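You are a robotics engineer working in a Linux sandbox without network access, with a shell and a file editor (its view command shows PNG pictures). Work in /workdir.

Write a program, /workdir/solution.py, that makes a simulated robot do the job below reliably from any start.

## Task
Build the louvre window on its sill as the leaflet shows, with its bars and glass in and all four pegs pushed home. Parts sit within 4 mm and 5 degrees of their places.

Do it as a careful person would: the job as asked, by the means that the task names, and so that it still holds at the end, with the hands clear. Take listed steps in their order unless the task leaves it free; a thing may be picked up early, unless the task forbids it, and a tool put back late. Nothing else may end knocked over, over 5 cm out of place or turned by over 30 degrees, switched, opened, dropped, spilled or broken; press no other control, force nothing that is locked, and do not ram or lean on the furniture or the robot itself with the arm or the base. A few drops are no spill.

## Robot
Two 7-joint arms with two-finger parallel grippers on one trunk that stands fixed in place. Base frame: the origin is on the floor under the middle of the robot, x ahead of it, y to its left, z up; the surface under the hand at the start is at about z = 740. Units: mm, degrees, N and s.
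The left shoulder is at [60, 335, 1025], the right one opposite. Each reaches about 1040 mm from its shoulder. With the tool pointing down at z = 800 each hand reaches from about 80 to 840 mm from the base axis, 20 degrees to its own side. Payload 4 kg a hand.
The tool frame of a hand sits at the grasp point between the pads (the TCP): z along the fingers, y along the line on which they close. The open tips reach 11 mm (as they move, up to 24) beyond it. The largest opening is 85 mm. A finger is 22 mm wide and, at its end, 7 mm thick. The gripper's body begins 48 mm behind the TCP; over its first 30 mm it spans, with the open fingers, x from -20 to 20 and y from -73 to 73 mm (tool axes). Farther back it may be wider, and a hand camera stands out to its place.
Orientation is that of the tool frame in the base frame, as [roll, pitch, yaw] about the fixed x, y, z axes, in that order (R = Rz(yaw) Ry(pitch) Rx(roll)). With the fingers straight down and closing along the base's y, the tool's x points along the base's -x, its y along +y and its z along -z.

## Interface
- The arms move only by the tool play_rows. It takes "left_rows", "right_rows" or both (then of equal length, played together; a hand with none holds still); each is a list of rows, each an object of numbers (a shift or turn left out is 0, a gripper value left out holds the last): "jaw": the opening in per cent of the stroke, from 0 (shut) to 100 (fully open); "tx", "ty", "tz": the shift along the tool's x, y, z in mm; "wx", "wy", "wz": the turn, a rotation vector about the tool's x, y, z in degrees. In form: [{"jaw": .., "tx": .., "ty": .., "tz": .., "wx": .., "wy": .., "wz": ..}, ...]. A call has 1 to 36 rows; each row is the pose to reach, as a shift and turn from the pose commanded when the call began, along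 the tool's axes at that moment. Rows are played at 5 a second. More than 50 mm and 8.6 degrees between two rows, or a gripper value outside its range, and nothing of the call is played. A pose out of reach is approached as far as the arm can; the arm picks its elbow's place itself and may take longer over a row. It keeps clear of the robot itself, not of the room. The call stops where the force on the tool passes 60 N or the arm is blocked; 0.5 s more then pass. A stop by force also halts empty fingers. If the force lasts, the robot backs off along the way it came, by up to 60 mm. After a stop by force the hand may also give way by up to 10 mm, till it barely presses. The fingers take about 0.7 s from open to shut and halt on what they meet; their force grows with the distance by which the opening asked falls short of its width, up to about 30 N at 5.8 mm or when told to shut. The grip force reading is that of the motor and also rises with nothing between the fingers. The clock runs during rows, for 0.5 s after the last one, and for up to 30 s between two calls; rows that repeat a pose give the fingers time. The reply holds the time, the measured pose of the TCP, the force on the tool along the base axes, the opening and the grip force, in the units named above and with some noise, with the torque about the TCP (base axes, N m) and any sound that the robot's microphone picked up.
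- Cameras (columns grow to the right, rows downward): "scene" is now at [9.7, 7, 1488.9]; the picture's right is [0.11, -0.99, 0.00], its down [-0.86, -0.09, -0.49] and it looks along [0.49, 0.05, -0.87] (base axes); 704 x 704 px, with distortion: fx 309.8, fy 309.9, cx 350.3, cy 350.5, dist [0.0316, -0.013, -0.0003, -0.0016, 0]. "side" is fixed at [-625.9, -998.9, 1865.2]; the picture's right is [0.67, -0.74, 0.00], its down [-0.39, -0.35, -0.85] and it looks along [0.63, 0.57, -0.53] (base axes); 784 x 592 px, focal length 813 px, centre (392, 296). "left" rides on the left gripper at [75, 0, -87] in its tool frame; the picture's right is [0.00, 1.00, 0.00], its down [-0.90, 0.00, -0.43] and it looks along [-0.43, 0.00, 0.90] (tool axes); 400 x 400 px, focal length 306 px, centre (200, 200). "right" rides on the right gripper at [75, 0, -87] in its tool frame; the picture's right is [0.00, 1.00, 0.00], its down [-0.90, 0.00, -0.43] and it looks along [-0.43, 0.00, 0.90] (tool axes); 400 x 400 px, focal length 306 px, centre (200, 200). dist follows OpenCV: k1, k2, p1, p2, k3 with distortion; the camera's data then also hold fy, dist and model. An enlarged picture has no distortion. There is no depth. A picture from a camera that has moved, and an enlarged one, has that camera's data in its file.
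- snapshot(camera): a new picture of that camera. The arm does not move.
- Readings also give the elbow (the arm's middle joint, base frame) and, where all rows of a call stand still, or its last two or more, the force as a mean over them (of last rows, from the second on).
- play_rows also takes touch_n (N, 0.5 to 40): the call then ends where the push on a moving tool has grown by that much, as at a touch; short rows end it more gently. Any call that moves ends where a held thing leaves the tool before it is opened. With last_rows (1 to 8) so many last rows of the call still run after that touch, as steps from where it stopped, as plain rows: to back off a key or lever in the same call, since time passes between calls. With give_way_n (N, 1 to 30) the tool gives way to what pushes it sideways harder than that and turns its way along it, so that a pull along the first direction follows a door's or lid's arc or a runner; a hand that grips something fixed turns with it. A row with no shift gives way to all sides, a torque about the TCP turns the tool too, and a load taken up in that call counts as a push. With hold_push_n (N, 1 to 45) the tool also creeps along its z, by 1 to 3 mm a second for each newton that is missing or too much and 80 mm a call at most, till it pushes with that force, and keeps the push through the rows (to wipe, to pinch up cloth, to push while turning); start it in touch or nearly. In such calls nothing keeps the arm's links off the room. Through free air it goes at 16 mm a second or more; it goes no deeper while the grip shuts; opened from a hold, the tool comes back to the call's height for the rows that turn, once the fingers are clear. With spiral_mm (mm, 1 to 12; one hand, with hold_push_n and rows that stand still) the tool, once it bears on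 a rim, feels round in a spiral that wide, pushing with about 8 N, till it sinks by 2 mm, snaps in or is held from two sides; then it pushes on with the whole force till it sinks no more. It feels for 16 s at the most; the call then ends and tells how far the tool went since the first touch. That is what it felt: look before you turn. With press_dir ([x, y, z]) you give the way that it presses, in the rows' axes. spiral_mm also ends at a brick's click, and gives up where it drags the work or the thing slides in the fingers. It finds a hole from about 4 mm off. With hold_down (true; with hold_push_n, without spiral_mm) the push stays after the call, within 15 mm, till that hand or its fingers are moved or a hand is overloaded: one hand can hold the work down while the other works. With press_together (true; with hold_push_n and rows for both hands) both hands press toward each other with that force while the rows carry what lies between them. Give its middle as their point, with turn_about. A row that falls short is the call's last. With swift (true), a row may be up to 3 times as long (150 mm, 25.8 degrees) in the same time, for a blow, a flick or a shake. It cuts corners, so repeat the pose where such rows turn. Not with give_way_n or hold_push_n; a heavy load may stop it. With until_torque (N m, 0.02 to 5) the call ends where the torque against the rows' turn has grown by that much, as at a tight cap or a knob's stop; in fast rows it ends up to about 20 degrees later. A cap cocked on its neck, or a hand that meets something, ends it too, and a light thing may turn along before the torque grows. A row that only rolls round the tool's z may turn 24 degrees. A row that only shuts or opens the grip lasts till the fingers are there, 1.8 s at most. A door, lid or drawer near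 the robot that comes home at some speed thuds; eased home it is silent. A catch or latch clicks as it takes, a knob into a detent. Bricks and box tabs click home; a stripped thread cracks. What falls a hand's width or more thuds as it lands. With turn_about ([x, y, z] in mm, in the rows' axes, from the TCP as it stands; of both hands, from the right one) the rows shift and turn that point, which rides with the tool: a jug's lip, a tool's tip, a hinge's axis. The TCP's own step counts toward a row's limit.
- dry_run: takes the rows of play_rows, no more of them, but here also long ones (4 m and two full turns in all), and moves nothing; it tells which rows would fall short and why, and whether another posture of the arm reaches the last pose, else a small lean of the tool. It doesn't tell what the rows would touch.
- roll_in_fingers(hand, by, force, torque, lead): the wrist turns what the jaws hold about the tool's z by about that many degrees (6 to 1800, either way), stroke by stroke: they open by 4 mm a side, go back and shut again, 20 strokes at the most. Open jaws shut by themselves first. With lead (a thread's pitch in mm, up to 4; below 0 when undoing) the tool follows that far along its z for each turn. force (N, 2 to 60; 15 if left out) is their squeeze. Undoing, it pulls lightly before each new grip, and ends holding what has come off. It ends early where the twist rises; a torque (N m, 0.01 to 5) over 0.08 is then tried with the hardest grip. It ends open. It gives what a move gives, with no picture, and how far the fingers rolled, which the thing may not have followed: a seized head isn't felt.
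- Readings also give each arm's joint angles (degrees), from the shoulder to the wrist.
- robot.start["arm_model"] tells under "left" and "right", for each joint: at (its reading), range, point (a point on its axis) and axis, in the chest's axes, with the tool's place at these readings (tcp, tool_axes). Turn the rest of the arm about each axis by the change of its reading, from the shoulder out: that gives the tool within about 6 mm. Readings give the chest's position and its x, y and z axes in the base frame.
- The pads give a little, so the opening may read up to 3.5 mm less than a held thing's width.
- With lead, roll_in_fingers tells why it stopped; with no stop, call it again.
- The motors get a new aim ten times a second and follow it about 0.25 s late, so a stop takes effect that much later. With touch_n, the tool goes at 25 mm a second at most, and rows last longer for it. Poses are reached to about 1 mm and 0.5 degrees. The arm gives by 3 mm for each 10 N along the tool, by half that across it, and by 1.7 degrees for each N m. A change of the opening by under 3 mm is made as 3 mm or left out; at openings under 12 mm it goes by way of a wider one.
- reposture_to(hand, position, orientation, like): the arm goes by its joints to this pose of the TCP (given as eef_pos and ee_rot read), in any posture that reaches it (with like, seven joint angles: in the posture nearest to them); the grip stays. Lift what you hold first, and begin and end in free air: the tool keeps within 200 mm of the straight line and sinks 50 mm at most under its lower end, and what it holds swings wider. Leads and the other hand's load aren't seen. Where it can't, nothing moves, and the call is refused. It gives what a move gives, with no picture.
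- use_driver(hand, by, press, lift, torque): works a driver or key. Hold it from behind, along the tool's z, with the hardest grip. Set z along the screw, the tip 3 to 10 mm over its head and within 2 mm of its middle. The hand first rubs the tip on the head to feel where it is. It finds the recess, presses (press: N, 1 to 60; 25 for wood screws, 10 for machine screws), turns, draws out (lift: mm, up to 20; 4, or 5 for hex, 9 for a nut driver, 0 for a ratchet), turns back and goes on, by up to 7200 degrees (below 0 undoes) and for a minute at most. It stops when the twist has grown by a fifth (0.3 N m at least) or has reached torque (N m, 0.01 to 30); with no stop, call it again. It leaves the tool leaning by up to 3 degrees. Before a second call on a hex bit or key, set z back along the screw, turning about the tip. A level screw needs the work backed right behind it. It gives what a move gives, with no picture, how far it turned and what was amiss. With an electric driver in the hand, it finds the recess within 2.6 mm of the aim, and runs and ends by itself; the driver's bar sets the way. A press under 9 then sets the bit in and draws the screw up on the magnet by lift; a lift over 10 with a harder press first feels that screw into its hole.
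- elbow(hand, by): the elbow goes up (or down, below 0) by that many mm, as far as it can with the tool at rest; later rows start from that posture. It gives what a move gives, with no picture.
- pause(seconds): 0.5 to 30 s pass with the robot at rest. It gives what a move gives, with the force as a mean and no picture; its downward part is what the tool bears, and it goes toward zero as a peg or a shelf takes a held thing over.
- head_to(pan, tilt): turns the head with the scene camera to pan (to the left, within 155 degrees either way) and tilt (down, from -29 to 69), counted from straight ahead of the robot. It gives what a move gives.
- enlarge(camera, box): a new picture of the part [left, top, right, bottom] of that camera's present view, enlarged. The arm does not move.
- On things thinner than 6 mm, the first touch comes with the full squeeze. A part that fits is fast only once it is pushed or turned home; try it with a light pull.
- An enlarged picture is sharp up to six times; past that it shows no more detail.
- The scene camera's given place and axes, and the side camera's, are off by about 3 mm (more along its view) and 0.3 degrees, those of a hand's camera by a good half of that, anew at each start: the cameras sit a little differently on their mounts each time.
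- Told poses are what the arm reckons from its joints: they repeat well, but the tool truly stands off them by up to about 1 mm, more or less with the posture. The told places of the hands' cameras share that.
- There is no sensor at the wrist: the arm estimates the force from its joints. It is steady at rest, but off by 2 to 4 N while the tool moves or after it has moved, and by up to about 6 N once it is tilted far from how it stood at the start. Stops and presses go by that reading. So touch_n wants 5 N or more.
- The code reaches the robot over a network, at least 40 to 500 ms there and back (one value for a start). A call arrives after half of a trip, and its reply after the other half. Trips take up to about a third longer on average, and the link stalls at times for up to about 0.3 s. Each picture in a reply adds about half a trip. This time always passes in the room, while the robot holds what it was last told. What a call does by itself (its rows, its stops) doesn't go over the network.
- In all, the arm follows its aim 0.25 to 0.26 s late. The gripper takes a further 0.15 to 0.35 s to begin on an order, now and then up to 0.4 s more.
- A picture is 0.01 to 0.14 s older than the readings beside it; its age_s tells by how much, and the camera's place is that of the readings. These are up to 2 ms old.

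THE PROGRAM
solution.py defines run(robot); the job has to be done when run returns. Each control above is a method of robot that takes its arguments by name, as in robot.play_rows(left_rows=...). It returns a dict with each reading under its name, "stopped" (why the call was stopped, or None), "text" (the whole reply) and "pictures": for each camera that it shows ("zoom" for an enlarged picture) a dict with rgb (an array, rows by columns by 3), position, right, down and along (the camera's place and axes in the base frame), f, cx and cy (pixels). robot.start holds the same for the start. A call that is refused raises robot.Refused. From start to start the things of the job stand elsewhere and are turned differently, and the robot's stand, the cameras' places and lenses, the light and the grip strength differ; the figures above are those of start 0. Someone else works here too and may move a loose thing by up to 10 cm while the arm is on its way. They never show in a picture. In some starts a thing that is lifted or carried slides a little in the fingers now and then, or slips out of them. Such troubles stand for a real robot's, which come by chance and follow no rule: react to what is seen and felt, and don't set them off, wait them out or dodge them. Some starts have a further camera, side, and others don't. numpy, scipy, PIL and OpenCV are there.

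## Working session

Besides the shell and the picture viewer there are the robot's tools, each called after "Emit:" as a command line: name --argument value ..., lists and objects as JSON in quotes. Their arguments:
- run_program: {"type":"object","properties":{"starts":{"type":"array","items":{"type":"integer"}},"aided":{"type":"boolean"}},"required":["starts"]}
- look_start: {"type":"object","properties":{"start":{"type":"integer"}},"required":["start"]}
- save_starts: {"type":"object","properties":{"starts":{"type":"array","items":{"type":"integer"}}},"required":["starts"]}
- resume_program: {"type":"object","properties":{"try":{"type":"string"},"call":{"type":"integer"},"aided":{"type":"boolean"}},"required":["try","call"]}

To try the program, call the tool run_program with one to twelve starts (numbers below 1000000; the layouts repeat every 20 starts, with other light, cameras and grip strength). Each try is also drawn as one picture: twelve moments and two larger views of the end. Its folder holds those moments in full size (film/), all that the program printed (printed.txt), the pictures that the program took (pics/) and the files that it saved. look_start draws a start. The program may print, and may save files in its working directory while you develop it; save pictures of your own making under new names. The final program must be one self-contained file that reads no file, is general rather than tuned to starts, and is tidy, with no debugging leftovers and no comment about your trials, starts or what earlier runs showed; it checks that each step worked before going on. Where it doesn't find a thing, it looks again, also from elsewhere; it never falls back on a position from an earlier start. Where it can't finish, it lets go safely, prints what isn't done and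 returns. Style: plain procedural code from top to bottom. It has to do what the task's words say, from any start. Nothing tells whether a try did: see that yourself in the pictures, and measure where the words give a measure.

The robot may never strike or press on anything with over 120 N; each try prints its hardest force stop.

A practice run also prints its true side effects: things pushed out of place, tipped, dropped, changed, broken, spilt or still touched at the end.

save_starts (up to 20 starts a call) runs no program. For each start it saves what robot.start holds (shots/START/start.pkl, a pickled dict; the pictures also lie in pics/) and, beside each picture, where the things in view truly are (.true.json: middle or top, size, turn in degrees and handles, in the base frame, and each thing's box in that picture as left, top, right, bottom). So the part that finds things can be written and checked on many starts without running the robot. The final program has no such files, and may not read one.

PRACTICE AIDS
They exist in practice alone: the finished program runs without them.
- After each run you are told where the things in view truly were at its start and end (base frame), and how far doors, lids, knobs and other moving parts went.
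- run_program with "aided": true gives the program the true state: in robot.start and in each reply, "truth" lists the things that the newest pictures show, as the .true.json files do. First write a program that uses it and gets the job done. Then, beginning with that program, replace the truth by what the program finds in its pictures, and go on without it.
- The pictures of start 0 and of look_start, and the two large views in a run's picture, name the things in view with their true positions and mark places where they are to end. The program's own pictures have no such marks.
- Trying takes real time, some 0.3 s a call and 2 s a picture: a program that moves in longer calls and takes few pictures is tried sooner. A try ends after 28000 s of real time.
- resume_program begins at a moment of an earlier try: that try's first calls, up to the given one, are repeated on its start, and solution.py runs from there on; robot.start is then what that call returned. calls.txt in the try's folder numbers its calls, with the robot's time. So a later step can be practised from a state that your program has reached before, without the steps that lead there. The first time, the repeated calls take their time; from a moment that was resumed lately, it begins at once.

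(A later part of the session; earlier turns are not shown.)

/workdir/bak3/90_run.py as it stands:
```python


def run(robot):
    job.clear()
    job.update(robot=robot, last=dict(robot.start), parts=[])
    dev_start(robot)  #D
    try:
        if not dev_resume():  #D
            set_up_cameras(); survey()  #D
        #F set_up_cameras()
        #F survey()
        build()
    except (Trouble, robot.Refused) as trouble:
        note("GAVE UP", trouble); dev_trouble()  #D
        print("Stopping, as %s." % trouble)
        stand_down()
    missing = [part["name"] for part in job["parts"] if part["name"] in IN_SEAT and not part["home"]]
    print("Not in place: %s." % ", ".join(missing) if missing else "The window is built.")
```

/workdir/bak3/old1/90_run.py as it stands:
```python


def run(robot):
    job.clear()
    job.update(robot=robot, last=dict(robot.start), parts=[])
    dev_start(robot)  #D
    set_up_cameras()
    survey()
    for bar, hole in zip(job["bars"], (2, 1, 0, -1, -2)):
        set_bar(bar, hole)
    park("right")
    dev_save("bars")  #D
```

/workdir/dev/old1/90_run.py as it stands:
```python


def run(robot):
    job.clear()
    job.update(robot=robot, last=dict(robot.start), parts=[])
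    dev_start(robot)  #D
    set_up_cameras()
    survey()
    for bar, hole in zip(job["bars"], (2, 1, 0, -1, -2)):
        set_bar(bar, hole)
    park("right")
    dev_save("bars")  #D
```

```bash
cd /workdir; cat dev/50_handle.py dev/60_steps.py
```

```text
# ---------------------------------------------------------------- handling parts

def held(hand):
    return contents(job[hand])[0]


def close_on(hand, part, width):
    """Shuts the fingers. Tells whether they have the part, which then counts as held."""
    note("grip", part["name"], fmt(job["last"][hand + "_force"]), job["last"][hand + "_joint angles"])  #D
    if abs(set_jaws(hand, 0) - width) > 3:
        note("WIDTH", job["last"][hand + "_width"])  #D
        return False
    part["holder"] = job[hand]
    job[hand].update(width=width, trail=[tool_pose(hand)])
    return True


def pick(part, opening, hover, lift, roll=0):
    """Takes a part from above and lifts it, unless its hand has it already."""
    hand, grip, width = GRIPS[part["name"]]
    if part["holder"] is job[hand]:
        return
    grip = turn("x", roll) @ grip
    base = part["holder"] or part
    for _ in range(4):
        travel(hand, backed(part["pose"] @ grip, hover), opening)
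        views = [look(hand, corners(base), 25)]
        if not spot(views, base):
            find(base)
            continue
        draw(views, [base] + contents(base))  #D
        goal = part["pose"] @ grip
        move(hand, backed(goal, 50))
        if feel(hand, goal, 10, stride=5.0) and close_on(hand, part, width):
            if lift:
                move(hand, backed(tool_pose(hand), lift), stride=15.0)
            job[hand]["trail"] = [tool_pose(hand)]
            return
        set_jaws(hand, opening)
        move(hand, backed(tool_pose(hand), hover))
    raise Trouble("cannot get hold of the " + part["name"])


def tool_for(hand, goal):
    """The tool's pose that puts the held part at the goal."""
    return goal @ inverse(held(hand)["pose"]) @ tool_pose(hand)


def check_sill():
    """Makes sure that the sill and the jambs have stayed in their places, as far as the arms let them be seen."""
    sill = job["sill"]
    view = look("scene", window_corners(), 20)
    align(view, sill, (2, 2, 0, 0, 0, 0))
    note("check", view["id"], "%.2f" % support([view], sill, *job["jambs"]), len(outline(view, sill)), "%.2f" % support([view], sill))  #D
    if len(outline(view, sill)) > 80 and support([view], sill, *job["jambs"]) < 0.55:
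        raise Trouble("the sill is not where it was")


def approach(hand, goal, opening=None, height=CLEAR):
    """Travels to a goal at the window, with a look at the sill before the hand comes down."""
    move(hand, *route(hand, goal, height), opening=opening)
    check_sill()
    move(hand, goal)


def sight(hand, anchors, margin):
    """Measures the held part, which may have slid, against the parts that it is to meet.

    Gives how far it is from where it was thought to be, or None if it or they are not seen.
    """
    part, tool = held(hand), tool_pose(hand)
    before, points, found = part["pose"], corners(part), []
    views = [look(hand, points[points[:, 2] < points[:, 2].min() + 130], margin), look("scene", points, 70)]
    for view in views:
        align(view, anchors[0], (3, 3, 3, 0, 0, 0))
    fit(views, [(anchor, np.zeros(6)) for anchor in anchors], 1.5, {view["camera"]: LENS for view in views})
    for slide, span in ((0, (10, 2, 20, 1, 5, 1)), (25, (12, 2, 15, 1, 8, 1)), (0, (25, 3, 25, 2, 15, 2))):
        part["pose"] = backed(tool, -slide) @ inverse(tool) @ before
        found.append((measure_about(views, part, tool, span, np.array(IN_FINGERS) * (3 if found else 1)), part["pose"]))
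        if found[-1][0] > 0.85:
            break
    seen, part["pose"] = max(found, key=lambda result: result[0])
    note("sight", [v["id"] for v in views], fmt(between(tool, part["pose"] @ inverse(before) @ tool)), "held", fmt([f[0] for f in found], 2), fmt([support([v], job[hand]) for v in views], 2), "anchors", fmt([support([v], a) for a in anchors for v in views], 2), [fmt(apply(v["pose"] @ inverse(v["told"] @ job[v["camera"]]["mount"]), points.mean(0)) - points.mean(0), 1) for v in views]); draw(views, [job[hand]] + anchors)  #D
    if seen > 0.68 and support(views, anchors[0]) > 0.6:
        return norm(corners(part) - points).max()
    part["pose"] = before
    return None


def slide_in(hand, seat, way, force, circles, short):
    """Pushes the held part along the way to its seat; where it sticks, with circles of these radii.

    Tells whether it got there, or less than short mm from it.
    """
    part = held(hand)

    def left():
        note("in", fmt(between(seat, part["pose"]), 2), fmt(job["last"][hand + "_force"]))  #D
        return (seat[:3, 3] - part["pose"][:3, 3]) @ way
    for radius in (0, *circles):
        if radius:
            wiggle(hand, way, radius)
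        feel(hand, shift(*way * (left() + 4)) @ tool_pose(hand), force)
        if left() < short:
            return True
    return False


def insert(hand, anchors, seat, entry, lead, force, gap, circles=(), short=6.0):
    """Puts the held part into the seat, which is a pose on the first of the anchors.

    entry leads from the seat to where the part just meets the mouth, in the part's frame.
    lead is the point that goes in first. Before each go it is measured, gap mm from the mouth.
    """
    part, entry = held(hand), np.array(entry, float)
    out = entry / norm(entry)
    way = -seat[:3, :3] @ out
    for _ in range(5):
        move(hand, tool_for(hand, seat @ shift(*entry + gap * out)), stride=15.0)
        error = sight(hand, anchors, gap + 20)
        if error is None:
            raise Trouble("the %s or its place is not to be seen where it should be" % part["name"])
        if error > 8:
            continue
        settle(hand, tool_for(hand, seat @ shift(*entry + 5 * out)), apply(inverse(tool_pose(hand)) @ part["pose"], lead))
        note("lined", fmt(apply(part["pose"], lead) - apply(seat @ shift(*entry + 5 * out), lead), 2), fmt(between(seat, part["pose"])[3:], 2), job["last"][hand + "_joint angles"])  #D
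        if slide_in(hand, seat, way, force, circles, short):
            return
        depth = (part["pose"][:3, 3] - apply(seat, entry)) @ way
        move(hand, shift(*-way * (depth + 8)) @ tool_pose(hand), stride=3.0)
    raise Trouble("the %s does not go in" % part["name"])


def let_go(hand, opening, back=60.0):
    """Opens the fingers and draws them back. The part is astray until it has been seen again."""
    held(hand).update(holder=None, astray=True)
    set_jaws(hand, opening)
    move(hand, backed(tool_pose(hand), back), stride=15.0)


def retrace(hand):
    """Carries the held part back along the way it came, to just over where it was taken."""
    trail = job[hand]["trail"][::-1]
    follow(hand, [step for pose, after in zip([tool_pose(hand)] + trail, trail) for step in path(pose, [after], 45.0)[:-1]] + trail[-1:])
    job[hand]["trail"] = [tool_pose(hand)]


def put_down(hand):
    """Lowers the held part until it rests on something, and lets go."""
    feel(hand, raised(tool_pose(hand), TABLE - 8 - corners(held(hand))[:, 2].min()), 8, stride=3.0)
    let_go(hand, job[hand]["width"] + 15)

# ---------------------------------------------------------------- bars, jambs and glass

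def bar_seat(hole):
    """A bar's place on the sill, turned so that the right hand reaches it at ease."""
    seat = shift(BAR_X, hole * BAR_PITCH, -BAR_DEPTH)
    heading = np.degrees(np.arctan2(*(apply(job["sill"]["pose"], seat[:3, 3]) - SHOULDER["right"])[1::-1]))
    return seat @ turn("z", (heading - yaw_of(job["sill"]["pose"])) / 2 - 10)


def steady_bar(hand):
    """Eases the grip, and lets the bar come to rest between the fingers."""
    call("play_rows", **{hand + "_rows": [{"jaw": 13.5 / 0.85}] * 8})


def put_bar(bar):
    hand = "right"
    pick(bar, opening=30, hover=60, lift=59)
    move(hand, tool_for(hand, raised(seat_of(bar), BAR_DEPTH + 26)), stride=20.0)
    insert(hand, [job["sill"]], seat_of(bar), (0, 0, BAR_DEPTH), (0, 0, 0), 9, gap=26)
    steady_bar(hand)
    let_go(hand, 30, 45)


def put_jamb(jamb):
    hand, sill = "left", job["sill"]
    pick(jamb, opening=55, hover=60, lift=56)
    x, y, _ = apply(inverse(sill["pose"]), jamb["pose"][:3, 3])
    way = [(min(x, -125), y), (-125, jamb["seat"][1, 3]), jamb["seat"][:2, 3]]
    move(hand, *[tool_for(hand, sill["pose"] @ shift(x, y, TENON + 26)) for x, y in way], stride=14.0)
    insert(hand, [sill], seat_of(jamb), (0, 0, TENON), (0, 0, -TENON), 12, gap=26)
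    let_go(hand, 55)


def put_blade(blade):
    hand = "left"
    pick(blade, opening=24, hover=170, lift=90)
    approach(hand, tool_for(hand, seat_of(blade) @ shift(z=125)), height=1110)
    insert(hand, [job["sill"], *job["jambs"]], seat_of(blade), (0, 0, CLIP_DEPTH + 8), (0, 0, 0), 8, gap=28)
    let_go(hand, 16, 70)


# ---------------------------------------------------------------- the head rail

def stand_bars():
    """Stands the bars upright, for they can lean in their holes by more than those of the head rail take up."""
    hand = "right"
    for _ in range(10):
        views, leans = view_window(), []
        for bar in job["bars"]:
            if inspect(views, bar):
                top = seat_of(bar) @ shift(z=BAR_LENGTH)
                leans.append((top, apply(bar["pose"], (0, 0, BAR_LENGTH)) - top[:3, 3]))
        note("LEANS", *[fmt(lean[:2]) for _, lean in leans])  #D
        leans = [(top, lean) for top, lean in leans if norm(lean[:2]) > 2.5]
        if not leans:
            return
        for top, lean in leans:
            upright = top @ shift(-5, 0, 4) @ pointing(22)
            travel(hand, backed(shift(*lean) @ upright, 30), 24, height=1045)
            settle(hand, shift(*lean) @ upright)
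            set_jaws(hand, 0)
            settle(hand, raised(upright, -0.5))
            steady_bar(hand)
            set_jaws(hand, 24)
            move(hand, backed(tool_pose(hand), 30), stride=15.0)


def pick_rail():
    pick(job["rail"], opening=85, hover=150, lift=45)


def set_rail_aside():
    """Lays the head rail on the empty stand of the jambs."""
    find(job["stand"])
    pick_rail()
    travel("left", tool_for("left", shift(*apply(job["stand"]["pose"], (0, 0, 32 + 20))) @ turn("z", -90)), height=1100)
    put_down("left")
    find_rail()


def clear_rail():
    """Moves the head rail if it lies in the way of the sill's pegs."""
    rail = job["rail"]
    for _ in range(3):
        if not rail["holder"]:
            find_rail()
            x, y, _ = apply(inverse(job["sill"]["pose"]), corners(rail)).T
            if x.max() < -62 - PEG_ROOM or y.mean() > 220:
                return
        set_rail_aside()
    raise Trouble("the head rail lies in the way of the pegs")


def put_rail(rail):
    hand, sill = "left", job["sill"]
    if rail["holder"]:
        set_rail_aside()
    stand_bars()
    find_rail()
    pick_rail()
    travel(hand, tool_for(hand, raised(seat_of(rail), TENON + 25)), height=1100)
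    insert(hand, [sill, *job["jambs"]], seat_of(rail), (0, 0, TENON), (0, 0, -32), 8, gap=25, circles=(3, 5), short=4.0)
    let_go(hand, 85, 40)


# ---------------------------------------------------------------- pegs

def peg_grip(roll=0):
    return turn("x", roll) @ GRIPS["peg"][1]


def gap_to_rack(points):
    pose, half = solids_of(job["rack"])[0]
    return (np.abs(apply(inverse(pose), points)) - half)[:, :2].max(1).min()


def next_peg():
    """An end peg of the block, with the roll of the grip, away from the other pegs, that the arm needs for it."""
    pegs = contents(job["block"])
    if not pegs: return job["pegs"][0]  #D

    def cost(choice):
        peg, roll = choice
        fingers = apply(peg["pose"] @ peg_grip(roll), [(x, y, z) for x in (-11, 11) for y in (-21, 21) for z in (-5, 24)])
        drawn = peg["pose"] @ shift(-PEG_SHAFT - 6) @ peg_grip(roll)
        return strain("right", drawn) + 20 * max(-gap_to_rack(fingers), 0)
    peg, roll = min([(pegs[0 if roll >= 0 else -1], roll) for roll in ROLLS], key=cost)
    peg["roll"] = roll
    return peg


def room_for_pegs(pegs):
    """The least shift of the peg block that lets the fingers draw each peg out past the bar rack."""
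    sweep = [(x, y, 0) for x in range(-88, 1, 4) for y in (-21, 0, 21)]
    points = np.vstack([corners(job["block"])] + [apply(peg["pose"], sweep) for peg in pegs])
    steps = sorted(((x, y, 0) for x in range(-44, 45, 2) for y in range(-44, 1, 2)), key=np.linalg.norm)
    return next((step for step in steps if gap_to_rack(points + step) > 1), (0, 0, 0))


def fetch_peg(peg):
    """Draws a peg out of the block."""
    hand, block = "right", job["block"]
    pick(peg, opening=22, hover=100, lift=0, roll=peg["roll"])
    aside = shift(*room_for_pegs([peg] + contents(block)))
    note("aside", fmt(aside[:3, 3]), "roll", peg["roll"])  #D
    relocate(block, aside @ block["pose"])
    move(hand, aside @ tool_pose(hand), tool_for(hand, aside @ peg["pose"] @ shift(-PEG_SHAFT - 6)), stride=6.0)
    peg["pose"] = peg["pose"] @ turn("x", peg["roll"])
    job[hand]["trail"] = [tool_pose(hand)]


def rolled(hand, axis, tool, liked=0):
    """The turn about a peg's axis that lets the arm reach a tool pose, which is given in the peg's frame."""
    return turn("x", min(ROLLS, key=lambda roll: strain(hand, axis @ turn("x", roll) @ tool) + abs(roll - liked) / 100))


def back_beam(peg):
    """Sets the shut left fingers against the back of the beam, in line with the peg."""
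    seat = seat_of(peg)
    tool = shift(11.5 - 2 * peg["seat"][0, 3], 0, -3) @ pointing(0, 90) @ shift(z=-24)
    goal = seat @ rolled("left", seat, tool) @ tool
    behind = shift(*7 * seat[:3, 0]) @ goal
    approach("left", raised(behind, 30), opening=0)
    descend("left", behind)
    feel("left", goal, 6, stride=1.0)
    note("backed", fmt(apply(inverse(seat) @ tool_pose("left"), (0, 0, 24)) + (2 * peg["seat"][0, 3], 0, 0)), fmt(job["last"]["left_force"]), job["last"]["left_joint angles"], job["last"]["left_elbow"])  #D


def hands_off(peg):
    """Takes both hands away along the peg's axis, the right one upward as well."""
    way = seat_of(peg)[:3, 0]
    move("left", shift(*8 * way) @ tool_pose("left"), stride=5.0)
    move("right", shift(*-12 * way) @ tool_pose("right"), shift(*40 * UP - 40 * way) @ tool_pose("right"), stride=10.0)


def start_peg(peg):
    """Sets a peg into its hole, and wedges it there as far as the grip bears."""
    hand = "right"
    if peg["holder"] is job["block"]:
        fetch_peg(peg)
    seat = seat_of(peg)
    start = seat @ rolled(hand, seat @ shift(-PEG_SHAFT - 20), peg_grip()) @ shift(30 - PEG_SHAFT)
    goal = tool_for(hand, start @ shift(-50))
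    beside = tool_for(hand, seat @ shift(-70, -230 - peg["seat"][1, 3], 50))
    travel(hand, beside, height=max(tool_pose(hand)[2, 3], beside[2, 3]))
    check_sill()
    move(hand, raised(goal, 50 if peg["beam"] is job["sill"] else 0), goal)
    back_beam(peg)
    insert(hand, [peg["beam"]], start, (-30, 0, 0), (PEG_SHAFT, 0, 0), 8, gap=20, short=25.5)
    press(seat[:3, 0], 0, 18)
    peg.update(holder=None, astray=True)
    set_jaws(hand, 24)


def push_peg(peg):
    """Pushes a peg home with the edge of the shut right fingertips, held so that the wrist bears little of it."""
    hand, seat = "right", seat_of(peg)
    proud = -between(seat, peg["pose"])[0]
    lean, low = (20, 4) if peg["beam"] is job["sill"] else (55, 1)
    tool = shift(-proud - PEG_HEAD - 14, 0, -low) @ pointing(lean) @ shift(11, 0, -24)
    ready = seat @ rolled(hand, seat, tool, 19 if peg["seat"][1, 3] > 0 else 0) @ tool
    approach(hand, raised(ready, 35), opening=0)
    back_beam(peg)
    descend(hand, ready)
    settle(hand, shift(*8 * seat[:3, 0]) @ ready)
    press(seat[:3, 0], proud + 6, 44)


def put_peg(peg):
    if peg["beam"] is job["sill"]:
        clear_rail()
    if peg["holder"] is job["sill"]:
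        push_peg(peg)
    else:
        start_peg(peg)
    hands_off(peg)
```

```bash
cd /workdir; cat dev/70_recover.py dev/80_job.py dev/90_run.py; head -30 runs/044_start79/printed.txt
```

```text
# ---------------------------------------------------------------- parts that went astray

# The core of each kind of part: a box, as its pose (x along its length) and half its size, and its colour.
CORES = {"bar": (shift(z=BAR_LENGTH / 2) @ turn("y", -90), np.array([BAR_LENGTH / 2, 4.6, 4.6]), "iron"),
         "jamb": (shift(z=JAMB_HEIGHT / 2) @ turn("y", -90), np.array([JAMB_HEIGHT / 2, 14, 29]), "wood"),
         "peg": (shift(17), np.array([33, 4.1, 4.1]), "beech"),
         "glass blade": (shift(z=38) @ turn("z", 90), np.array([123, 2.5, 38]), "pane"),
         "head rail": (shift(z=-16) @ turn("z", 90), np.array([175.0, 29, 16]), "wood")}
HALF_TURNS = [np.eye(4), turn("y", 180), turn("x", 180), turn("z", 180)]
CUBE = box_edges(box((-1, -1, -1), (1, 1, 1)), 0.08)[:, :3]
MEETING = np.array([370.0, 0.0, 1150.0])    # where a part goes from hand to hand
HOVER = 60.0


def solids_but(part):
    return [solid for other in job["parts"] if other is not part for solid in solids_of(other)]


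def inside(points, solids, margin=0.0):
    return np.any([(np.abs(apply(inverse(pose), points)) < half + margin).all(-1) for pose, half in solids], axis=0)


def unexplained(view, part):
    """The view without the edges of all other things, and with their colours paler."""
    tint = CORES[part["name"]][2]
    edges, colours = np.ones((2, view["size"], view["size"]), np.float32)
    for other in job["parts"]:
        if other is not part and other["model"]["solids"]:
            points, along = np.split(outline(view, other), 2, axis=1)
            strokes = project(view, apply(other["pose"], np.stack([points - 2.5 * along, points + 2.5 * along], 1)))
            cv2.polylines(edges, list(strokes.astype(np.int32)), False, 0, int(2 + 2 * view["f"] / norm(between(view["pose"], other["pose"])[:3])))
            cv2.fillConvexPoly(colours, cv2.convexHull(project(view, corners(other)).astype(np.int32)), 0.6)
    return {**view, "slopes": [slope * edges[..., None] for slope in view["slopes"]], tint: likeness(view, tint) * colours}


def rate_cores(views, part, twists, grain):
    """How well the views show the part's core at each pose, which has to rest on something and be clear of the other things."""
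    _, half, tint = CORES[part["name"]]
    edges = box_edges(box(-half, half), half[0] / 8)
    spots = np.outer(np.linspace(-0.9, 0.9, 9), half) * (1, 0.5, 0.5)
    turns = Rotation.from_rotvec(twists[:, 3:], degrees=True)
    rating = 0
    for view in views:
        eyes = turns.inv().apply(view["pose"][:3, 3] - twists[:, :3])
        rim = (np.trunc(1.001 * edges[:, :3] / half) * eyes[:, None] > half).sum(2) == 1
        rating += rate_poses(view, np.eye(4), edges, {tint: spots}, twists, grain, rim + 1e-6)
    foot = twists[:, 2] - np.abs(turns.as_matrix()[:, 2]) @ half - TABLE
    return rating * (foot > -4) * np.where(foot < 50, 1, 0.85) * ~inside(twists[:, :3], solids_but(part), 3)


def hunt(views, part, point, reach):
    """Gives the pose of the part's core that suits the views best, in any attitude and up to reach mm beside the point."""
    _, half, tint = CORES[part["name"]]
    random = job["random"]
    points = np.c_[point[:2] + random.uniform(-reach, reach, (400000, 2)), TABLE + 290 * random.random(400000) ** 2]
    points = points[~inside(points, solids_but(part), 3)]
    merit = sum(sample(likeness(view, tint), np.resize(project(view, points), (400, 1000, 2))).ravel()[:len(points)] for view in views)
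    points = points[np.argsort(random.random(len(points)) * len(views) / 2 - merit)[:6000]]
    angles = random.uniform(-180, 180, (180000, 3))
    angles[::2, :2] = np.round(angles[::2, :2] / 90) * 90
    twists = np.c_[np.repeat(points, 30, axis=0), Rotation.from_euler("xyz", angles, degrees=True).as_rotvec(degrees=True)]
    for grain, kept in ((12, 2000), (9, 1000), (6, 500), (4, 300), (3, 200), (2, 100), (1.5, 100), (1.5, 1)):
        grain = min(grain, half[0] / 7)
        rating = np.concatenate([rate_cores(views, part, twists[i:i + 4000], grain) for i in range(0, len(twists), 4000)])
        best = np.repeat(twists[np.argsort(-rating)[:kept]], 25, axis=0)
        jitter = random.normal(0, grain / 2, best.shape) * random.exponential(1, (len(best), 1)) * (np.arange(len(best)) % 25 > 0)[:, None]
        turns = Rotation.from_rotvec(best[:, 3:], degrees=True)
        twists = np.c_[best[:, :3] + turns.apply(jitter[:, :3] * (2, 1, 1)),
                       (turns * Rotation.from_rotvec(jitter[:, 3:] / (half[1:].max(), half[0], half[0]))).as_rotvec(degrees=True)]
    note("hunt", [v["id"] for v in views], pp(from_twist(best[0])), "%.2f" % (rating.max() / len(views)))  #D
    return from_twist(best[0])


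def recognise(views, part, poses):
    """Fits a part whose core has about one of the poses, whichever way round it lies. Tells whether it is seen there."""
    core, half, _ = CORES[part["name"]]
    found = []
    for pose in poses:
        for flip in HALF_TURNS[:2 if half[1] == half[2] else 4]:
            part["pose"] = pose @ flip @ inverse(core)
            measure_about(views, part, pose, (16, 3, 3, 6, 2, 2), (8, 4, 4, 8, 4, 4))
            found.append((np.mean(sorted(support([view], part) for view in views)[1:]), part["pose"]))
    seen, part["pose"] = max(found, key=lambda result: result[0])
    note("recognise", pp(part["pose"] @ core), fmt([f[0] for f in found], 2), fmt([support([v], part) for v in views], 2)); draw(views, [part])  #D
    return seen > (0.9 if part["name"] == "peg" else 0.78)


def look_round(point, radius):
    """Views of a place on the table, from the head and from three sides with the nearer hand."""
    park()
    views = [look("scene", point, radius)]
    hand = "left" if point[1] > 0 else "right"
    for ahead, aside, spin in ((0, 110, 0), (110, 0, 90), (-100, 0, 90)):
        x, y = np.clip(point[:2] + (ahead, aside * SIDE[hand]), (300, -600), (680, 600))
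        spin += max(np.degrees(np.arctan2(abs(y) - SHOULDER["left"][1], x)), 0) * 1.3
        travel(hand, aloft(hand, shift(x, y) @ pointing(0, spin * SIDE[hand]), CLEAR + 20), opening=85)
        views.append(look(hand, point, radius))
    return views


def locate(part):
    """Finds a part that lies about, searching ever farther from where it was lost. Gives the views that show it."""
    core, half, _ = CORES[part["name"]]
    last = part["pose"]
    for aside, reach in ((0, 220), (0, 400), (250, 300), (-250, 300)):
        point = np.r_[(last @ core)[:2, 3] + (0, aside), TABLE + 40]
        views = [unexplained(view, part) for view in look_round(point, reach)]
        point = hunt(views, part, point, reach)[:3, 3]
        views = look_round(point, half[0] + 40)
        poses = [hunt(shown, part, point, half[0] / 2 + 10) for shown in ([unexplained(view, part) for view in views], views)]
        if recognise(views, part, poses):
            return views
    part["pose"] = last
    raise Lost("cannot find the " + part["name"])


def usual_grips(part):
    """The grips by which a part can be fitted. Each comes with the turn of the part into itself that makes it the usual one."""
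    core, (_, usual, width) = CORES[part["name"]][0], GRIPS[part["name"]]
    rolls = range(0, 360, 15) if part["model"]["rounds"] else [0]
    flips = HALF_TURNS[:{"bar": 2, "head rail": 2, "glass blade": 4}.get(part["name"], 1)]
    turns = [core @ turn("x", roll) @ flip @ inverse(core) for roll in rolls for flip in flips]
    return [{"tool": same @ raised(usual, higher), "width": width, "cost": higher, "turn": same} for same in turns for higher in (0, 6)]


def grips_on(part, hand):
    """The ways in which a hand may take a part, with their costs: as it is held for fitting, or anywhere round its core."""
    core, half, _ = CORES[part["name"]]
    fitter = hand == GRIPS[part["name"]][0]
    grips = usual_grips(part) if fitter else []
    rolls = range(0, 360, 12 if part["model"]["rounds"] else 90)
    places = np.linspace(-1, 1, 15) * (112 if part["name"] == "bar" else min(63, 0.7 * half[0]))
    for roll, along, depth, lean, spin in itertools.product(rolls, places, (28, 20, 14, 9, 7.5, 4), (0, -20, 20), (0, 180)):
        across, deep = half[1:] if roll % 180 == 0 else half[:0:-1]
        if min(1.4 * deep, 12) < depth < 2 * deep + 10:
            tool = core @ turn("x", roll) @ shift(along, 0, deep - depth) @ pointing(lean, spin) @ shift(z=-finger_reach(2 * across))
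            grips.append({"tool": tool, "width": 2 * across, "cost": 90 + 60 * fitter + abs(lean) / 2 + 200 / depth, "turn": None})
    return grips


def awkwardness(hand, tools, liked):
    """How hard each pose of the tool is for the arm: its reach, the bend and turn of its wrist, the way that it points."""
    way = tools[:, :3, 2]
    arm = tools[:, :3, 3] - WRIST * way - SHOULDER[hand]
    reach = norm(arm)
    bend = np.degrees(np.arccos((arm * way).sum(1) / reach)) - np.interp(reach, (250, 500, 660, 730), (96, 57, 30, 8))
    slant = np.degrees(np.arccos(np.clip(way @ liked / norm(liked), -1, 1)))
    excess = [reach - 680, 280 - reach, 3 * (bend - 105), np.abs(wrist_turn(hand, tools)[0] - 20) - 155, 3 * (slant - 50)]
    return slant / 2 + 4 * np.maximum(excess, 0).sum(0)


def clash(solids, way, others):
    """Whether boxes that arrive along the way meet the other boxes: so they do if no plane parts some pair."""
    mine, theirs = (np.array([pose[:3].T * np.r_[half - 0.7, 1][:, None] for pose, half in boxes]) for boxes in (solids, others))
    mine, theirs = np.repeat(mine, len(others), axis=0), np.tile(theirs, (len(solids), 1, 1))
    spans = np.concatenate([mine[:, :3], theirs[:, :3], np.tile(200 * way, (len(mine), 1, 1))], axis=1)
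    first, second = np.triu_indices(7, 1)
    planes = np.cross(spans[:, first], spans[:, second])
    apart = np.abs(planes @ (mine[:, 3] - 200 * way - theirs[:, 3])[..., None])[..., 0]
    return not (apart > np.abs(planes @ spans.swapaxes(1, 2)).sum(2) + 1e-6).any(1).all()


def rank_grips(part, hand, poses, cost_of):
    """The hand's grips on the part, each with the one of the part's poses that suits it best, as (cost, hand, grip, pose)."""
    middles = (poses @ CORES[part["name"]][0])[:, :2, 3]
    ranked = []
    for grip in grips_on(part, hand):
        tools = poses @ grip["tool"]
        lever = norm(tools[:, :2, 3] - middles)
        costs = grip["cost"] + cost_of(tools @ shift(z=-HOVER)) + lever / 4 + np.maximum(lever - 60, 0)
        ranked.append((costs.min(), hand, grip, poses[costs.argmin()]))
    return [choice for choice in ranked if choice[0] < 350]


def open_hand(part, grip, aside=0.0, back=0.0):
    """The boxes round the open hand at a grip, its finger tips as far ahead as when it has shut."""
    opening = min(grip["width"] + 14, 85)
    ahead = finger_reach(grip["width"]) - finger_reach(opening)
    return hand_solids(part["pose"] @ grip["tool"] @ shift(0, aside, ahead - back), opening)


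def leaves_room(part, hand, grip):
    """Whether the hand that fits the part, if it is not this one, can take it over from this grip."""
    fitter, giver = GRIPS[part["name"]][0], [(pose, half + 5) for pose, half in open_hand(part, grip)]
    return hand == fitter or any(not clash(open_hand(part, usual), (part["pose"] @ usual["tool"])[:3, 2], giver)
                                 for usual in usual_grips(part))


def first_workable(part, choices, is_clear, moves):
    """The cheapest choice that is clear of other things and that the arms can follow, of those unlike any tried before."""
    tried = part.setdefault("tried", [])
    for cost, hand, grip, pose in sorted(choices, key=lambda choice: choice[0])[:12000]:
        tool = pose @ grip["tool"]
        if any(norm(tool[:3, 3] - old[:3, 3]) < 20 and np.trace(tool[:3, :3].T @ old[:3, :3]) > 2.8 for old in tried):
            continue
        if is_clear(grip, pose) and leaves_room(part, hand, grip):
            tried.append(tool)
            note("plan", hand, "%.0f" % cost, grip["turn"] is not None, grip.get("aside", ""), grip["width"], pp(tool), len(tried))  #D
            if all(can_follow(*move) for move in moves(hand, grip, pose)):
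                return hand, grip, pose
    tried.clear()
    raise Trouble("no hand can get at the " + part["name"])


def plan_fetch(part):
    """The hand and grip for a part that lies about. For a low one, a finger may first shove a neighbour aside."""
    room = [box((0, -900, 0), (1200, 900, TABLE)), box((150, -230, -40), (300, 230, 260), job["sill"]["pose"])]
    others = room + solids_but(part)
    firm = room + [solid for other in job["parts"] if other["holder"] or other is part for solid in solids_of(other)]

    def is_clear(grip, pose):
        way, aside = (pose @ grip["tool"])[:3, 2], grip["aside"]
        return not (clash(open_hand(part, grip), way, firm) or clash(open_hand(part, grip, aside), way, others)
                    or clash(open_hand(part, grip, aside, HOVER), -UP, others + solids_of(part)))

    def moves(hand, grip, pose):
        tool = pose @ grip["tool"]
        return [(hand, [*route(hand, tool @ shift(z=-HOVER)), tool @ shift(z=-HOVER), tool, backed(tool, 85)])]

    choices = []
    for hand in HANDS:
        for cost, _, grip, pose in rank_grips(part, hand, part["pose"][None], lambda tools: awkwardness(hand, tools, -UP)):
            low = np.ptp(corners(part)[:, 2]) < 22 and abs((pose @ grip["tool"])[2, 1]) < 0.15
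            choices += [(cost + 60 * bool(aside) + abs(aside), hand, {**grip, "aside": aside}, pose)
                        for aside in ((0, -8, 8, -16, 16, -24, 24) if low else (0,))]
    return first_workable(part, choices, is_clear, moves)[:2]


def to_meeting(hand, tool):
    """The poses that take a held part up and to where the other hand gets at it."""
    part, start = held(hand), tool_pose(hand)
    over = shift(*MEETING - (part["pose"] @ CORES[part["name"]][0])[:3, 3]) @ start
    return [raised(start, max(CLEAR - 50 - corners(part)[:, 2].min(), 0)), *turning(hand, over, tool)]


def from_meeting(hand, tool):
    """The poses that lead an empty hand from a part in the other one to where it parks."""
    hover = tool @ shift(z=-HOVER)
    return [hover, *turning(hand, shift(y=180 * SIDE[hand]) @ hover, parking(hand))]


def uprighting(hand, part, tool):
    """The poses that turn a part in its usual grip upright."""
    usual = GRIPS[part["name"]][1]
    return turning(hand, tool, shift(*tool[:3, 3] - usual[:3, 3]) @ usual)


def plan_passing(giver, taker):
    """The taker's grip on the part that the giver holds, and the part's pose for that."""
    part = held(giver)
    others = [(pose, half + 4) for pose, half in hand_solids(tool_pose(giver), job[giver]["width"] + 14)] + solids_of(part)

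    def is_clear(grip, pose):
        inward = (part["pose"] @ inverse(pose))[:3, 1] * SIDE[giver]
        return not (clash(open_hand(part, grip), (part["pose"] @ grip["tool"])[:3, 2], others)
                    or clash(open_hand(part, grip, 0, HOVER), inward, others))

    def moves(_, grip, pose):
        giving, taking = tool_for(giver, pose), pose @ grip["tool"]
        after = [] if grip["turn"] is None else uprighting(taker, part, taking)
        return [(giver, to_meeting(giver, giving) + from_meeting(giver, giving)), (taker, [*from_meeting(taker, taking)[::-1], taking, *after])]

    poses = np.tile(shift(*MEETING), (6000, 1, 1))
    poses[:, :3, :3] = Rotation.random(len(poses), job["random"]).as_matrix()
    poses = poses @ inverse(CORES[part["name"]][0])
    costs = awkwardness(giver, tool_for(giver, poses), np.array([0.3, -0.8 * SIDE[giver], -0.5]))
    poses, costs = poses[costs < 30], costs[costs < 30]
    choices = rank_grips(part, taker, poses, lambda tools: costs + awkwardness(taker, tools, np.array([0.3, -0.7 * SIDE[taker], -0.7])))
    return first_workable(part, choices, is_clear, moves)[1:]


def seize(hand, part, grip):
    """Goes in along the fingers and takes the part."""
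    start, goal, aside = tool_pose(hand), part["pose"] @ grip["tool"], grip.get("aside", 0)
    settle(hand, goal @ shift(0, aside, 10 - HOVER))
    if aside and feel(hand, goal @ shift(0, aside, -16), 8, stride=4.0):
        move(hand, goal @ shift(0, -3 * np.sign(aside), -16), goal @ shift(z=-16), stride=3.0)
    feel(hand, goal, 8, stride=4.0)
    note("seize", fmt(between(goal, tool_pose(hand))))  #D
    if not (norm(between(goal, tool_pose(hand))) < 4 and close_on(hand, part, grip["width"])):
        set_jaws(hand, grip["width"] + 14)
        move(hand, start, stride=15.0)
        raise Trouble("cannot get hold of the " + part["name"])
    part["tried"].clear()
    if grip["turn"] is not None:
        part.update(pose=part["pose"] @ grip["turn"], astray=False)


def fetch_stray(part):
    """Takes up a part that lies about, with whichever hand and grip can get at it."""
    views = locate(part)
    park()
    hand, grip = plan_fetch(part)
    travel(hand, part["pose"] @ grip["tool"] @ shift(0, grip["aside"], -HOVER), grip["width"] + 14)
    views.append(look(hand))
    fit(views, [(part, (2, 2, 2, 2, 2, 2))])
    note("near", fmt([support([v], part) for v in views], 2)); draw(views[-1:], [part])  #D
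    seize(hand, part, grip)
    if part["name"] == "peg":
        sunk = inside(apply(part["pose"], np.outer(range(PEG_SHAFT), (1, 0, 0))), solids_but(part)).sum()
        move(hand, tool_for(hand, part["pose"] @ shift(-sunk - 4 if sunk else 0)), stride=6.0)
    move(hand, backed(tool_pose(hand), 85), stride=10.0)
    job[hand]["trail"] = [tool_pose(hand)]


def pass_over(part):
    """Passes the held part to the other hand, unless it turns out to have swung in the fingers."""
    giver, taker = HANDS if part["holder"] is job["left"] else HANDS[::-1]
    grip, pose = plan_passing(giver, taker)
    move(giver, *to_meeting(giver, tool_for(giver, pose)), stride=25.0)
    way = from_meeting(taker, part["pose"] @ grip["tool"])
    move(taker, *way[::-1], stride=25.0, opening=grip["width"] + 14)
    views, before = [look(taker), look("scene", corners(part), 60)], part["pose"]
    for span in ((10, 4, 10, 6, 10, 4), (25, 4, 20, 6, 90, 4)):
        part["pose"] = before
        seen = measure_about(views, part, tool_pose(giver), span, np.array(span) / 2)
        note("offered", fmt(between(before, part["pose"])), fmt([support([v], part) for v in views], 2), job["last"][giver + "_joint angles"]); draw(views, [part])  #D
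        if seen > 0.7:
            break
    else:
        part["pose"] = before
    if seen > 0.7 and norm(between(before @ grip["tool"], part["pose"] @ grip["tool"])) < 20:
        seize(taker, part, grip)
        set_jaws(giver, job[giver]["width"] + 14)
        move(giver, *from_meeting(giver, tool_pose(giver)), stride=25.0)
    else:
        move(taker, *way, stride=25.0)
    park()


def recover(part):
    """Brings a part that is astray into the usual grip of its hand, and holds it upright."""
    if part["holder"] is None:
        fetch_stray(part)
    for _ in range(3):
        if part["astray"]:
            pass_over(part)
    hand = GRIPS[part["name"]][0]
    if not part["astray"] and (part["name"] in ("bar", "jamb") or tool_pose(hand)[2, 3] > CLEAR):
        move(hand, *uprighting(hand, part, tool_pose(hand)))
        job[hand]["trail"] = [tool_pose(hand)]


# ---------------------------------------------------------------- the job

def install(part, beam, seat, put):
    """Works at a part until a picture shows it home in its seat on the beam."""
    if any(p["home"] and p["name"] == part["name"] and p["beam"] is beam and norm(p["seat"][:3, 3] - seat[:3, 3]) < 1 for p in job["parts"]): return  #D
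    part.update(beam=beam, seat=seat)
    for attempt in range(9):
        dev_save("%s%d_%d" % (part["name"], sum(p["home"] and p["name"] == part["name"] for p in job["parts"]) + 1, attempt))  #D
        stray = next((other for other in (job["rail"], part) if other["astray"]), None)
        try:
            if stray:
                recover(stray)
            else:
                put(part)
        except Trouble as trouble:
            note("TROUBLE", trouble); dev_trouble()  #D
            print("Looking again, as %s." % trouble)
            park()
            for hand in HANDS:
                if contents(job[hand]):
                    retrace(hand)
        views = view_window()
        released = part["holder"] is job["sill"] or (part["astray"] and not part["holder"])
        if released and inspect(views, part):
            return
    raise Trouble("the %s does not go home" % part["name"])


def build():
    """The leaflet's steps, in their order."""
    sill, rail = job["sill"], job["rail"]
    for bar, hole in zip(job["bars"], (2, 1, 0, -1, -2)):
        install(bar, sill, bar_seat(hole), put_bar)
    for jamb, y in zip(job["jambs"], (JAMB_Y, -JAMB_Y)):
        install(jamb, sill, shift(FRAME_X, y), put_jamb)
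    for y in (JAMB_Y, -JAMB_Y):
        install(next_peg(), sill, shift(-62, y, -15), put_peg)
    for index, blade in enumerate(job["blades"]):
        install(blade, sill, shift(FRAME_X) @ clip_frame(index), put_blade)
    install(rail, sill, shift(FRAME_X, 0, JAMB_HEIGHT + 32), put_rail)
    for y in (JAMB_Y, -JAMB_Y):
        install(next_peg(), rail, shift(-29, y, -16), put_peg)


def stand_down():
    """Puts down what the hands hold, where it came from if the way there is free, and parks them."""
    for hand in HANDS:
        for step in (retrace, put_down):
            try:
                if contents(job[hand]):
                    step(hand)
            except (Trouble, job["robot"].Refused) as trouble:
                print("While standing down:", trouble)
    try:
        park()
    except (Trouble, job["robot"].Refused) as trouble:
        print("While standing down:", trouble)


def run(robot):
    job.clear()
    job.update(robot=robot, last=dict(robot.start), parts=[], random=np.random.default_rng(0))
    dev_start(robot)  #D
    try:
        if not dev_resume():  #D
            set_up_cameras(); survey()  #D
        #F set_up_cameras()
        #F survey()
        build()
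    except (Trouble, Lost, robot.Refused) as trouble:
        note("GAVE UP", trouble); dev_trouble()  #D
        print("Stopping, as %s." % trouble)
        stand_down()
    missing = [part["name"] for part in job["parts"] if part["name"] in IN_SEAT and not part["home"]]
    print("Not in place: %s." % ", ".join(missing) if missing else "The window is built.")
start 551.9 [574.0, 62.0, 762.0] -91.0 [645.9, -80.1, 785.3] [448.1, 243.0, 1160.9] [3.8, 1.5, -0.1] [453.2, -68.4, 776.3] [2.8, 0.0, -2.6]
open 554.0 [571.0, 64.0, 760.0] -90.0 [645.9, -80.1, 785.4] [448.0, 243.0, 1162.0] [3.2, 0.3, -0.6] [452.0, -68.6, 776.6] [0.2, -0.8, -0.5]
left off 555.6 [571.0, 64.0, 760.0] -90.0 [653.4, -81.5, 785.2] [449.8, 238.0, 1155.1] [1.0, 0.7, -0.7] [452.0, -68.6, 776.6] [0.3, -0.7, -0.5]
right off 558.5 [571.0, 64.0, 760.0] -90.0 [653.5, -81.4, 785.5] [450.0, 239.0, 1155.2] [0.9, 0.7, -0.7] [412.3, -64.4, 816.7] [1.6, 0.2, -2.2]
left0 560.3 [571.0, 64.0, 760.0] -90.0 [653.0, -80.4, 900.3] [406.0, 257.0, 1252.9] [1.7, 0.2, 0.2] [412.3, -64.4, 816.4] [1.3, 0.0, -2.1]
left3 562.0 [571.0, 64.0, 760.0] -90.0 [654.3, -82.0, 1013.9] [355.9, 262.0, 1317.0] [2.6, 1.9, -1.0] [412.3, -64.4, 816.4] [1.5, -0.3, -1.8]
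left6 563.6 [571.0, 64.0, 760.0] -90.0 [652.9, -81.3, 1089.6] [319.0, 268.0, 1350.9] [2.9, 0.4, -0.2] [412.4, -64.5, 816.4] [1.4, -0.2, -1.8]
left9 565.3 [571.0, 64.0, 760.0] -90.0 [609.5, 23.9, 1109.8] [286.9, 343.1, 1379.0] [2.4, 1.9, -0.5] [412.4, -64.5, 816.5] [1.0, -0.9, -1.8]
left12 567.0 [571.0, 64.0, 760.0] -90.0 [566.6, 128.8, 1128.9] [248.9, 397.9, 1395.0] [2.1, 0.6, 0.2] [412.4, -64.4, 816.5] [1.6, -0.2, -1.7]
left15 568.6 [571.0, 64.0, 760.0] -90.0 [523.0, 234.7, 1148.1] [209.9, 434.0, 1403.9] [1.4, 0.9, -0.4] [412.4, -64.6, 816.4] [1.6, -0.7, -1.4]
left18 570.3 [571.0, 64.0, 760.0] -90.0 [479.0, 339.6, 1166.7] [172.1, 459.0, 1409.0] [0.1, 1.8, -0.7] [412.5, -64.5, 816.4] [1.5, -1.2, -1.3]
left21 571.9 [571.0, 64.0, 760.0] -90.0 [450.4, 409.8, 1180.7] [152.9, 468.8, 1410.9] [1.2, -0.6, 0.7] [412.5, -64.6, 816.4] [1.8, -0.4, -1.1]
left24 573.4 [571.0, 64.0, 760.0] -90.0 [450.1, 410.1, 1179.9] [150.0, 470.0, 1411.1] [2.1, 1.2, 0.8] [412.5, -64.7, 816.4] [1.7, -0.4, -1.4]
right0 575.2 [571.0, 64.0, 760.0] -90.0 [450.1, 410.1, 1179.8] [150.0, 470.0, 1411.1] [1.6, 0.8, 0.7] [412.3, -64.4, 934.0] [-1.1, -0.3, -0.7]
right3 576.9 [571.0, 64.0, 760.0] -90.0 [450.2, 410.1, 1179.8] [150.0, 470.0, 1411.1] [1.8, 0.8, 0.8] [412.1, -65.0, 1051.8] [1.1, 0.9, -1.1]
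right6 578.6 [571.0, 64.0, 760.0] -90.0 [450.1, 410.3, 1179.8] [150.0, 470.0, 1411.1] [1.7, 0.0, 0.4] [415.6, -102.6, 1099.5] [1.0, -0.2, -1.0]
right9 580.2 [571.0, 64.0, 760.0] -90.0 [450.2, 410.5, 1179.8] [150.0, 470.0, 1411.1] [1.6, 0.3, -0.1] [429.9, -218.6, 1129.8] [0.8, 0.2, -1.4]
right12 581.8 [571.0, 64.0, 760.0] -90.0 [450.0, 410.4, 1179.9] [150.0, 470.0, 1411.1] [0.6, 0.7, 0.4] [441.2, -333.4, 1160.6] [0.8, 0.5, -0.5]
right15 583.7 [571.0, 64.0, 760.0] -90.0 [450.2, 410.1, 1179.9] [150.0, 470.0, 1411.1] [0.5, 0.2, 0.1] [450.4, -409.4, 1179.8] [0.5, 1.5, 0.5]
right18 585.2 [571.0, 64.0, 760.0] -90.0 [450.1, 410.3, 1179.9] [150.0, 470.0, 1411.1] [0.4, 0.2, 0.1] [449.6, -410.1, 1179.9] [1.0, 1.5, 0.8]
Not in place: head rail, glass blade, glass blade, glass blade, peg, peg, peg.
```

```bash
cd /workdir; ls runs | tail -20; cat lg.sh rl.sh; cat dev/dbg.py dev/fuse.py; cat sub.py; ls runs/*start79*
```

```text
038_start59
038_start70
039_start42
039_start44
039_start48
039_start54
040_start61
040_start77
040_start78
040_start79
041_start62
041_start63
041_start64
041_start65
042_start63
043_start66
043_start67
043_start68
043_start69
044_start79
#!/bin/bash
# lg.sh run [tail]: the log without routine lines
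cut -c1-${3:-200} /workdir/runs/$1*/log.txt | grep -v "> play_rows ('l'.*('r'.*) $" | grep -v '^left\|^right\|^chest\|^head' | awk '/ press /{p=$0; n++; next} n{print "  (" n " presses, last:) " p; n=0} {print}' | tail -n ${2:-60}
#!/bin/bash
# rl.sh run [from call] [width]: recovery lines only
awk -v a=${2:-0} '$1+0>=a' /workdir/runs/$1*/log.txt | grep -E "^[0-9]+ +(DROP|TROUBLE|GAVE|recognise|plan|pass|offered|seize|WIDTH|SHORT|STRAIN|> .*(stopped|heard)|==== SAVE [a-z_]*[0-9]_[1-9])" | grep -v "left the tool" | cut -c1-${3:-170}


# ================================================================ development only
import pickle, time
DBG={'n':0,'calls':0,'views':[]}
def fmt(a,n=1): return '['+' '.join('%.*f'%(n,x) for x in np.ravel(a))+']'
def pp(P): return fmt(P[:3,3])+fmt(Rotation.from_matrix(P[:3,:3]).as_euler('xyz',degrees=True),2)
def note(*a):
    with open('log.txt','a') as f: print('%d'%DBG['calls'],*a,file=f)
def dev_start(robot):
    DBG.update(n=0,calls=0,views=[])
    class R:
        Refused=robot.Refused; start=robot.start
        def __getattr__(s,k):
            def f(**kw):
                r=getattr(robot,k)(**kw); DBG['calls']+=1
                if k not in('enlarge','dry_run') and not(k=='pause' and DBG.get('reply',{}).get('stopped')): DBG['reply']=r
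                if k=='enlarge': DBG['rgb']=r['pictures']['zoom']['rgb']
                if r.get('truth'): DBG['truth']=r['truth']
                if k in('play_rows','reposture_to'):
                    hs=[h for h in HANDS if h+'_rows' in kw] or HANDS
                    snd=[l for l in r['text'].splitlines() if 'sound' in l.lower() or 'heard' in l.lower()]
                    if r['stopped'] or snd or max(norm(np.array(r[h+'_force'])) for h in hs)>7 or DBG.get('loud'):
                        note('   >',k,*[(h[0],fmt(r[h+'_eef_pos']),fmt(r[h+'_force']),r[h+'_width']) for h in hs],(r['stopped'] or '').replace('the force on the tool changed by as much as was asked','TOUCH').split('; the commanded pose')[0][:250],*snd)
                return r
            return f
    job['robot']=R()
_look=look
def look(camera, points=None, margin=15.0):
    v=_look(camera,points,margin); v['id']=DBG['calls']; v['rgb']=DBG['rgb']
    d={k:v[k] for k in('camera','told','f','centre','arms','pose','id')}; d['rgb']=cv2.imencode('.jpg',v['rgb'][...,::-1],[1,97])[1]
    d['parts']=[(p['name'],p['pose']) for p in job['parts']]; d['tool']={h:tool_pose(h) for h in HANDS}
    with open('views.pkl','ab') as f: pickle.dump(d,f)
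    return v
def overlay(view,parts,size=600):
    k=size/view['rgb'].shape[0]; im=cv2.resize(np.ascontiguousarray(view['rgb'][...,::-1]),None,fx=k,fy=k,interpolation=cv2.INTER_CUBIC)
    for part in parts:
        P,way,off=match_edges(view,part,1.0)
        for u,o in zip(project(view,apply(part['pose'],P))*k-.5,off):
            cv2.circle(im,(int(u[0]*16),int(u[1]*16)),16,(0,255,0) if abs(o)<0.8 else (255,0,255),-1,cv2.LINE_AA,4)
    cv2.putText(im,str(view['id']),(5,20),0,.7,(0,255,255),2)
    return im
def draw(views,parts):
    for v in views: cv2.imwrite('ov%04d.jpg'%v['id'],overlay(v,parts))
def dev_save(name):
    name=name.replace(' ','_'); note('==== SAVE',name,'call',DBG['calls'])
    pickle.dump({k:v for k,v in job.items() if k not in('robot','last')},open('job_%s.pkl'%name,'wb'))
def dev_load(path):
    job.update(pickle.load(open(path,'rb')))
    for h in HANDS: relocate(job[h],tool_pose(h))
def dev_resume():
    if RESUME: dev_load(RESUME)
    if 'dev_hook' in globals(): dev_hook()
    return bool(RESUME)
def dev_trouble():
    note(DBG['reply']['text'])
    dev_save('trouble%d'%DBG['calls'])
    for c,p in(('scene',[(300,-550,740),(800,600,1000)]),('left',None),('right',None)): draw([look(c,p)],[])
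_next_peg=next_peg
def next_peg():
    for p in job['pegs']:
        if 'seat' in p and not p['home']: return p
    return _next_peg()
# fault injection: part['fuse'] = number of moving rows after which the fingers open
_call=call
def call(control, **kw):
    if control=='play_rows':
        for hand in HANDS:
            rows=kw.get(hand+'_rows')
            for part in contents(job[hand]):
                if rows and part.get('fuse') is not None and len([k for k in kw if k.endswith('_rows')])==1:
                    k=part['fuse']
                    if k>=len(rows): part['fuse']-=len(rows); continue
                    part['fuse']=None; jaw=float(min(100,(job[hand]['width']+14)/.85))
                    note('DROP',part['name'],'from',pp(part['pose']),'row',k,'of',len(rows))
                    rows=rows[:k]+[{**r,'jaw':jaw} for r in (rows+rows[-1:]*3)[k:k+3]]
                    job['robot'].play_rows(**{hand+'_rows':rows})
                    job['robot'].pause(seconds=1.5)
                    return _call('play_rows',**{hand+'_rows':[{'jaw':0.0}]*2})
    return _call(control, **kw)
FUSES={'bars':1,'jambs':0,'pegs':0,'blades':2,'rail':1}
_build=build
def build():
    r=np.random.default_rng(int(abs(job['sill']['pose'][0,3])*1000))
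    if not job.get('fused'):
        for k,n in FUSES.items():
            ps=job[k] if k!='rail' else [job[k]]
            for i in r.permutation(len(ps))[:n]:
                if not ps[i]['home']: ps[i]['fuse']=int(r.integers(14,28) if k=='pegs' else r.integers(5,17))
    job['fused']=True
    _build()
def sub(path, old, new, count=1):
    path='/workdir/dev/'+path; s=open(path).read(); assert old in s, (path, old); open(path,'w').write(s.replace(old,new,count))
def between(path, a, b, new):
    path='/workdir/dev/'+path; s=open(path).read(); i=s.index(a); j=s.index(b,i) if b else len(s); open(path,'w').write(s[:i]+new+s[j:])
runs/040_start79:
calls.txt
film
film.png
job_bar1_0.pkl
job_bar2_0.pkl
job_bar3_0.pkl
job_bar4_0.pkl
job_bar5_0.pkl
job_jamb1_0.pkl
job_jamb2_0.pkl
job_peg1_0.pkl
job_peg1_1.pkl
job_peg2_0.pkl
job_peg2_1.pkl
job_peg2_2.pkl
job_peg2_3.pkl
job_peg2_4.pkl
job_peg2_5.pkl
job_peg2_6.pkl
job_peg2_7.pkl
job_peg2_8.pkl
job_trouble299.pkl
job_trouble308.pkl
job_trouble317.pkl
job_trouble326.pkl
job_trouble335.pkl
job_trouble344.pkl
job_trouble353.pkl
job_trouble362.pkl
job_trouble367.pkl
log.txt
ov0036.jpg
ov0043.jpg
ov0044.jpg
ov0053.jpg
ov0055.jpg
ov0062.jpg
ov0063.jpg
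ov0071.jpg
ov0073.jpg
ov0080.jpg
ov0081.jpg
ov0090.jpg
ov0092.jpg
ov0099.jpg
ov0100.jpg
ov0109.jpg
ov0111.jpg
ov0118.jpg
ov0119.jpg
ov0126.jpg
ov0128.jpg
ov0135.jpg
ov0136.jpg
ov0143.jpg
ov0145.jpg
ov0152.jpg
ov0153.jpg
ov0160.jpg
ov0166.jpg
ov0182.jpg
ov0196.jpg
ov0197.jpg
ov0216.jpg
ov0258.jpg
ov0262.jpg
ov0276.jpg
ov0277.jpg
ov0292.jpg
ov0295.jpg
ov0300.jpg
ov0301.jpg
ov0302.jpg
ov0304.jpg
ov0309.jpg
ov0310.jpg
ov0311.jpg
ov0313.jpg
ov0318.jpg
ov0319.jpg
ov0320.jpg
ov0322.jpg
ov0327.jpg
ov0328.jpg
ov0329.jpg
ov0331.jpg
ov0336.jpg
ov0337.jpg
ov0338.jpg
ov0340.jpg
ov0345.jpg
ov0346.jpg
ov0347.jpg
ov0349.jpg
ov0354.jpg
ov0355.jpg
ov0356.jpg
ov0358.jpg
ov0363.jpg
ov0364.jpg
ov0365.jpg
ov0367.jpg
ov0368.jpg
ov0369.jpg
ov0370.jpg
pics
printed.txt
solution.py
views.pkl

runs/044_start79:
calls.txt
film
film.png
pics
printed.txt
solution.py
```

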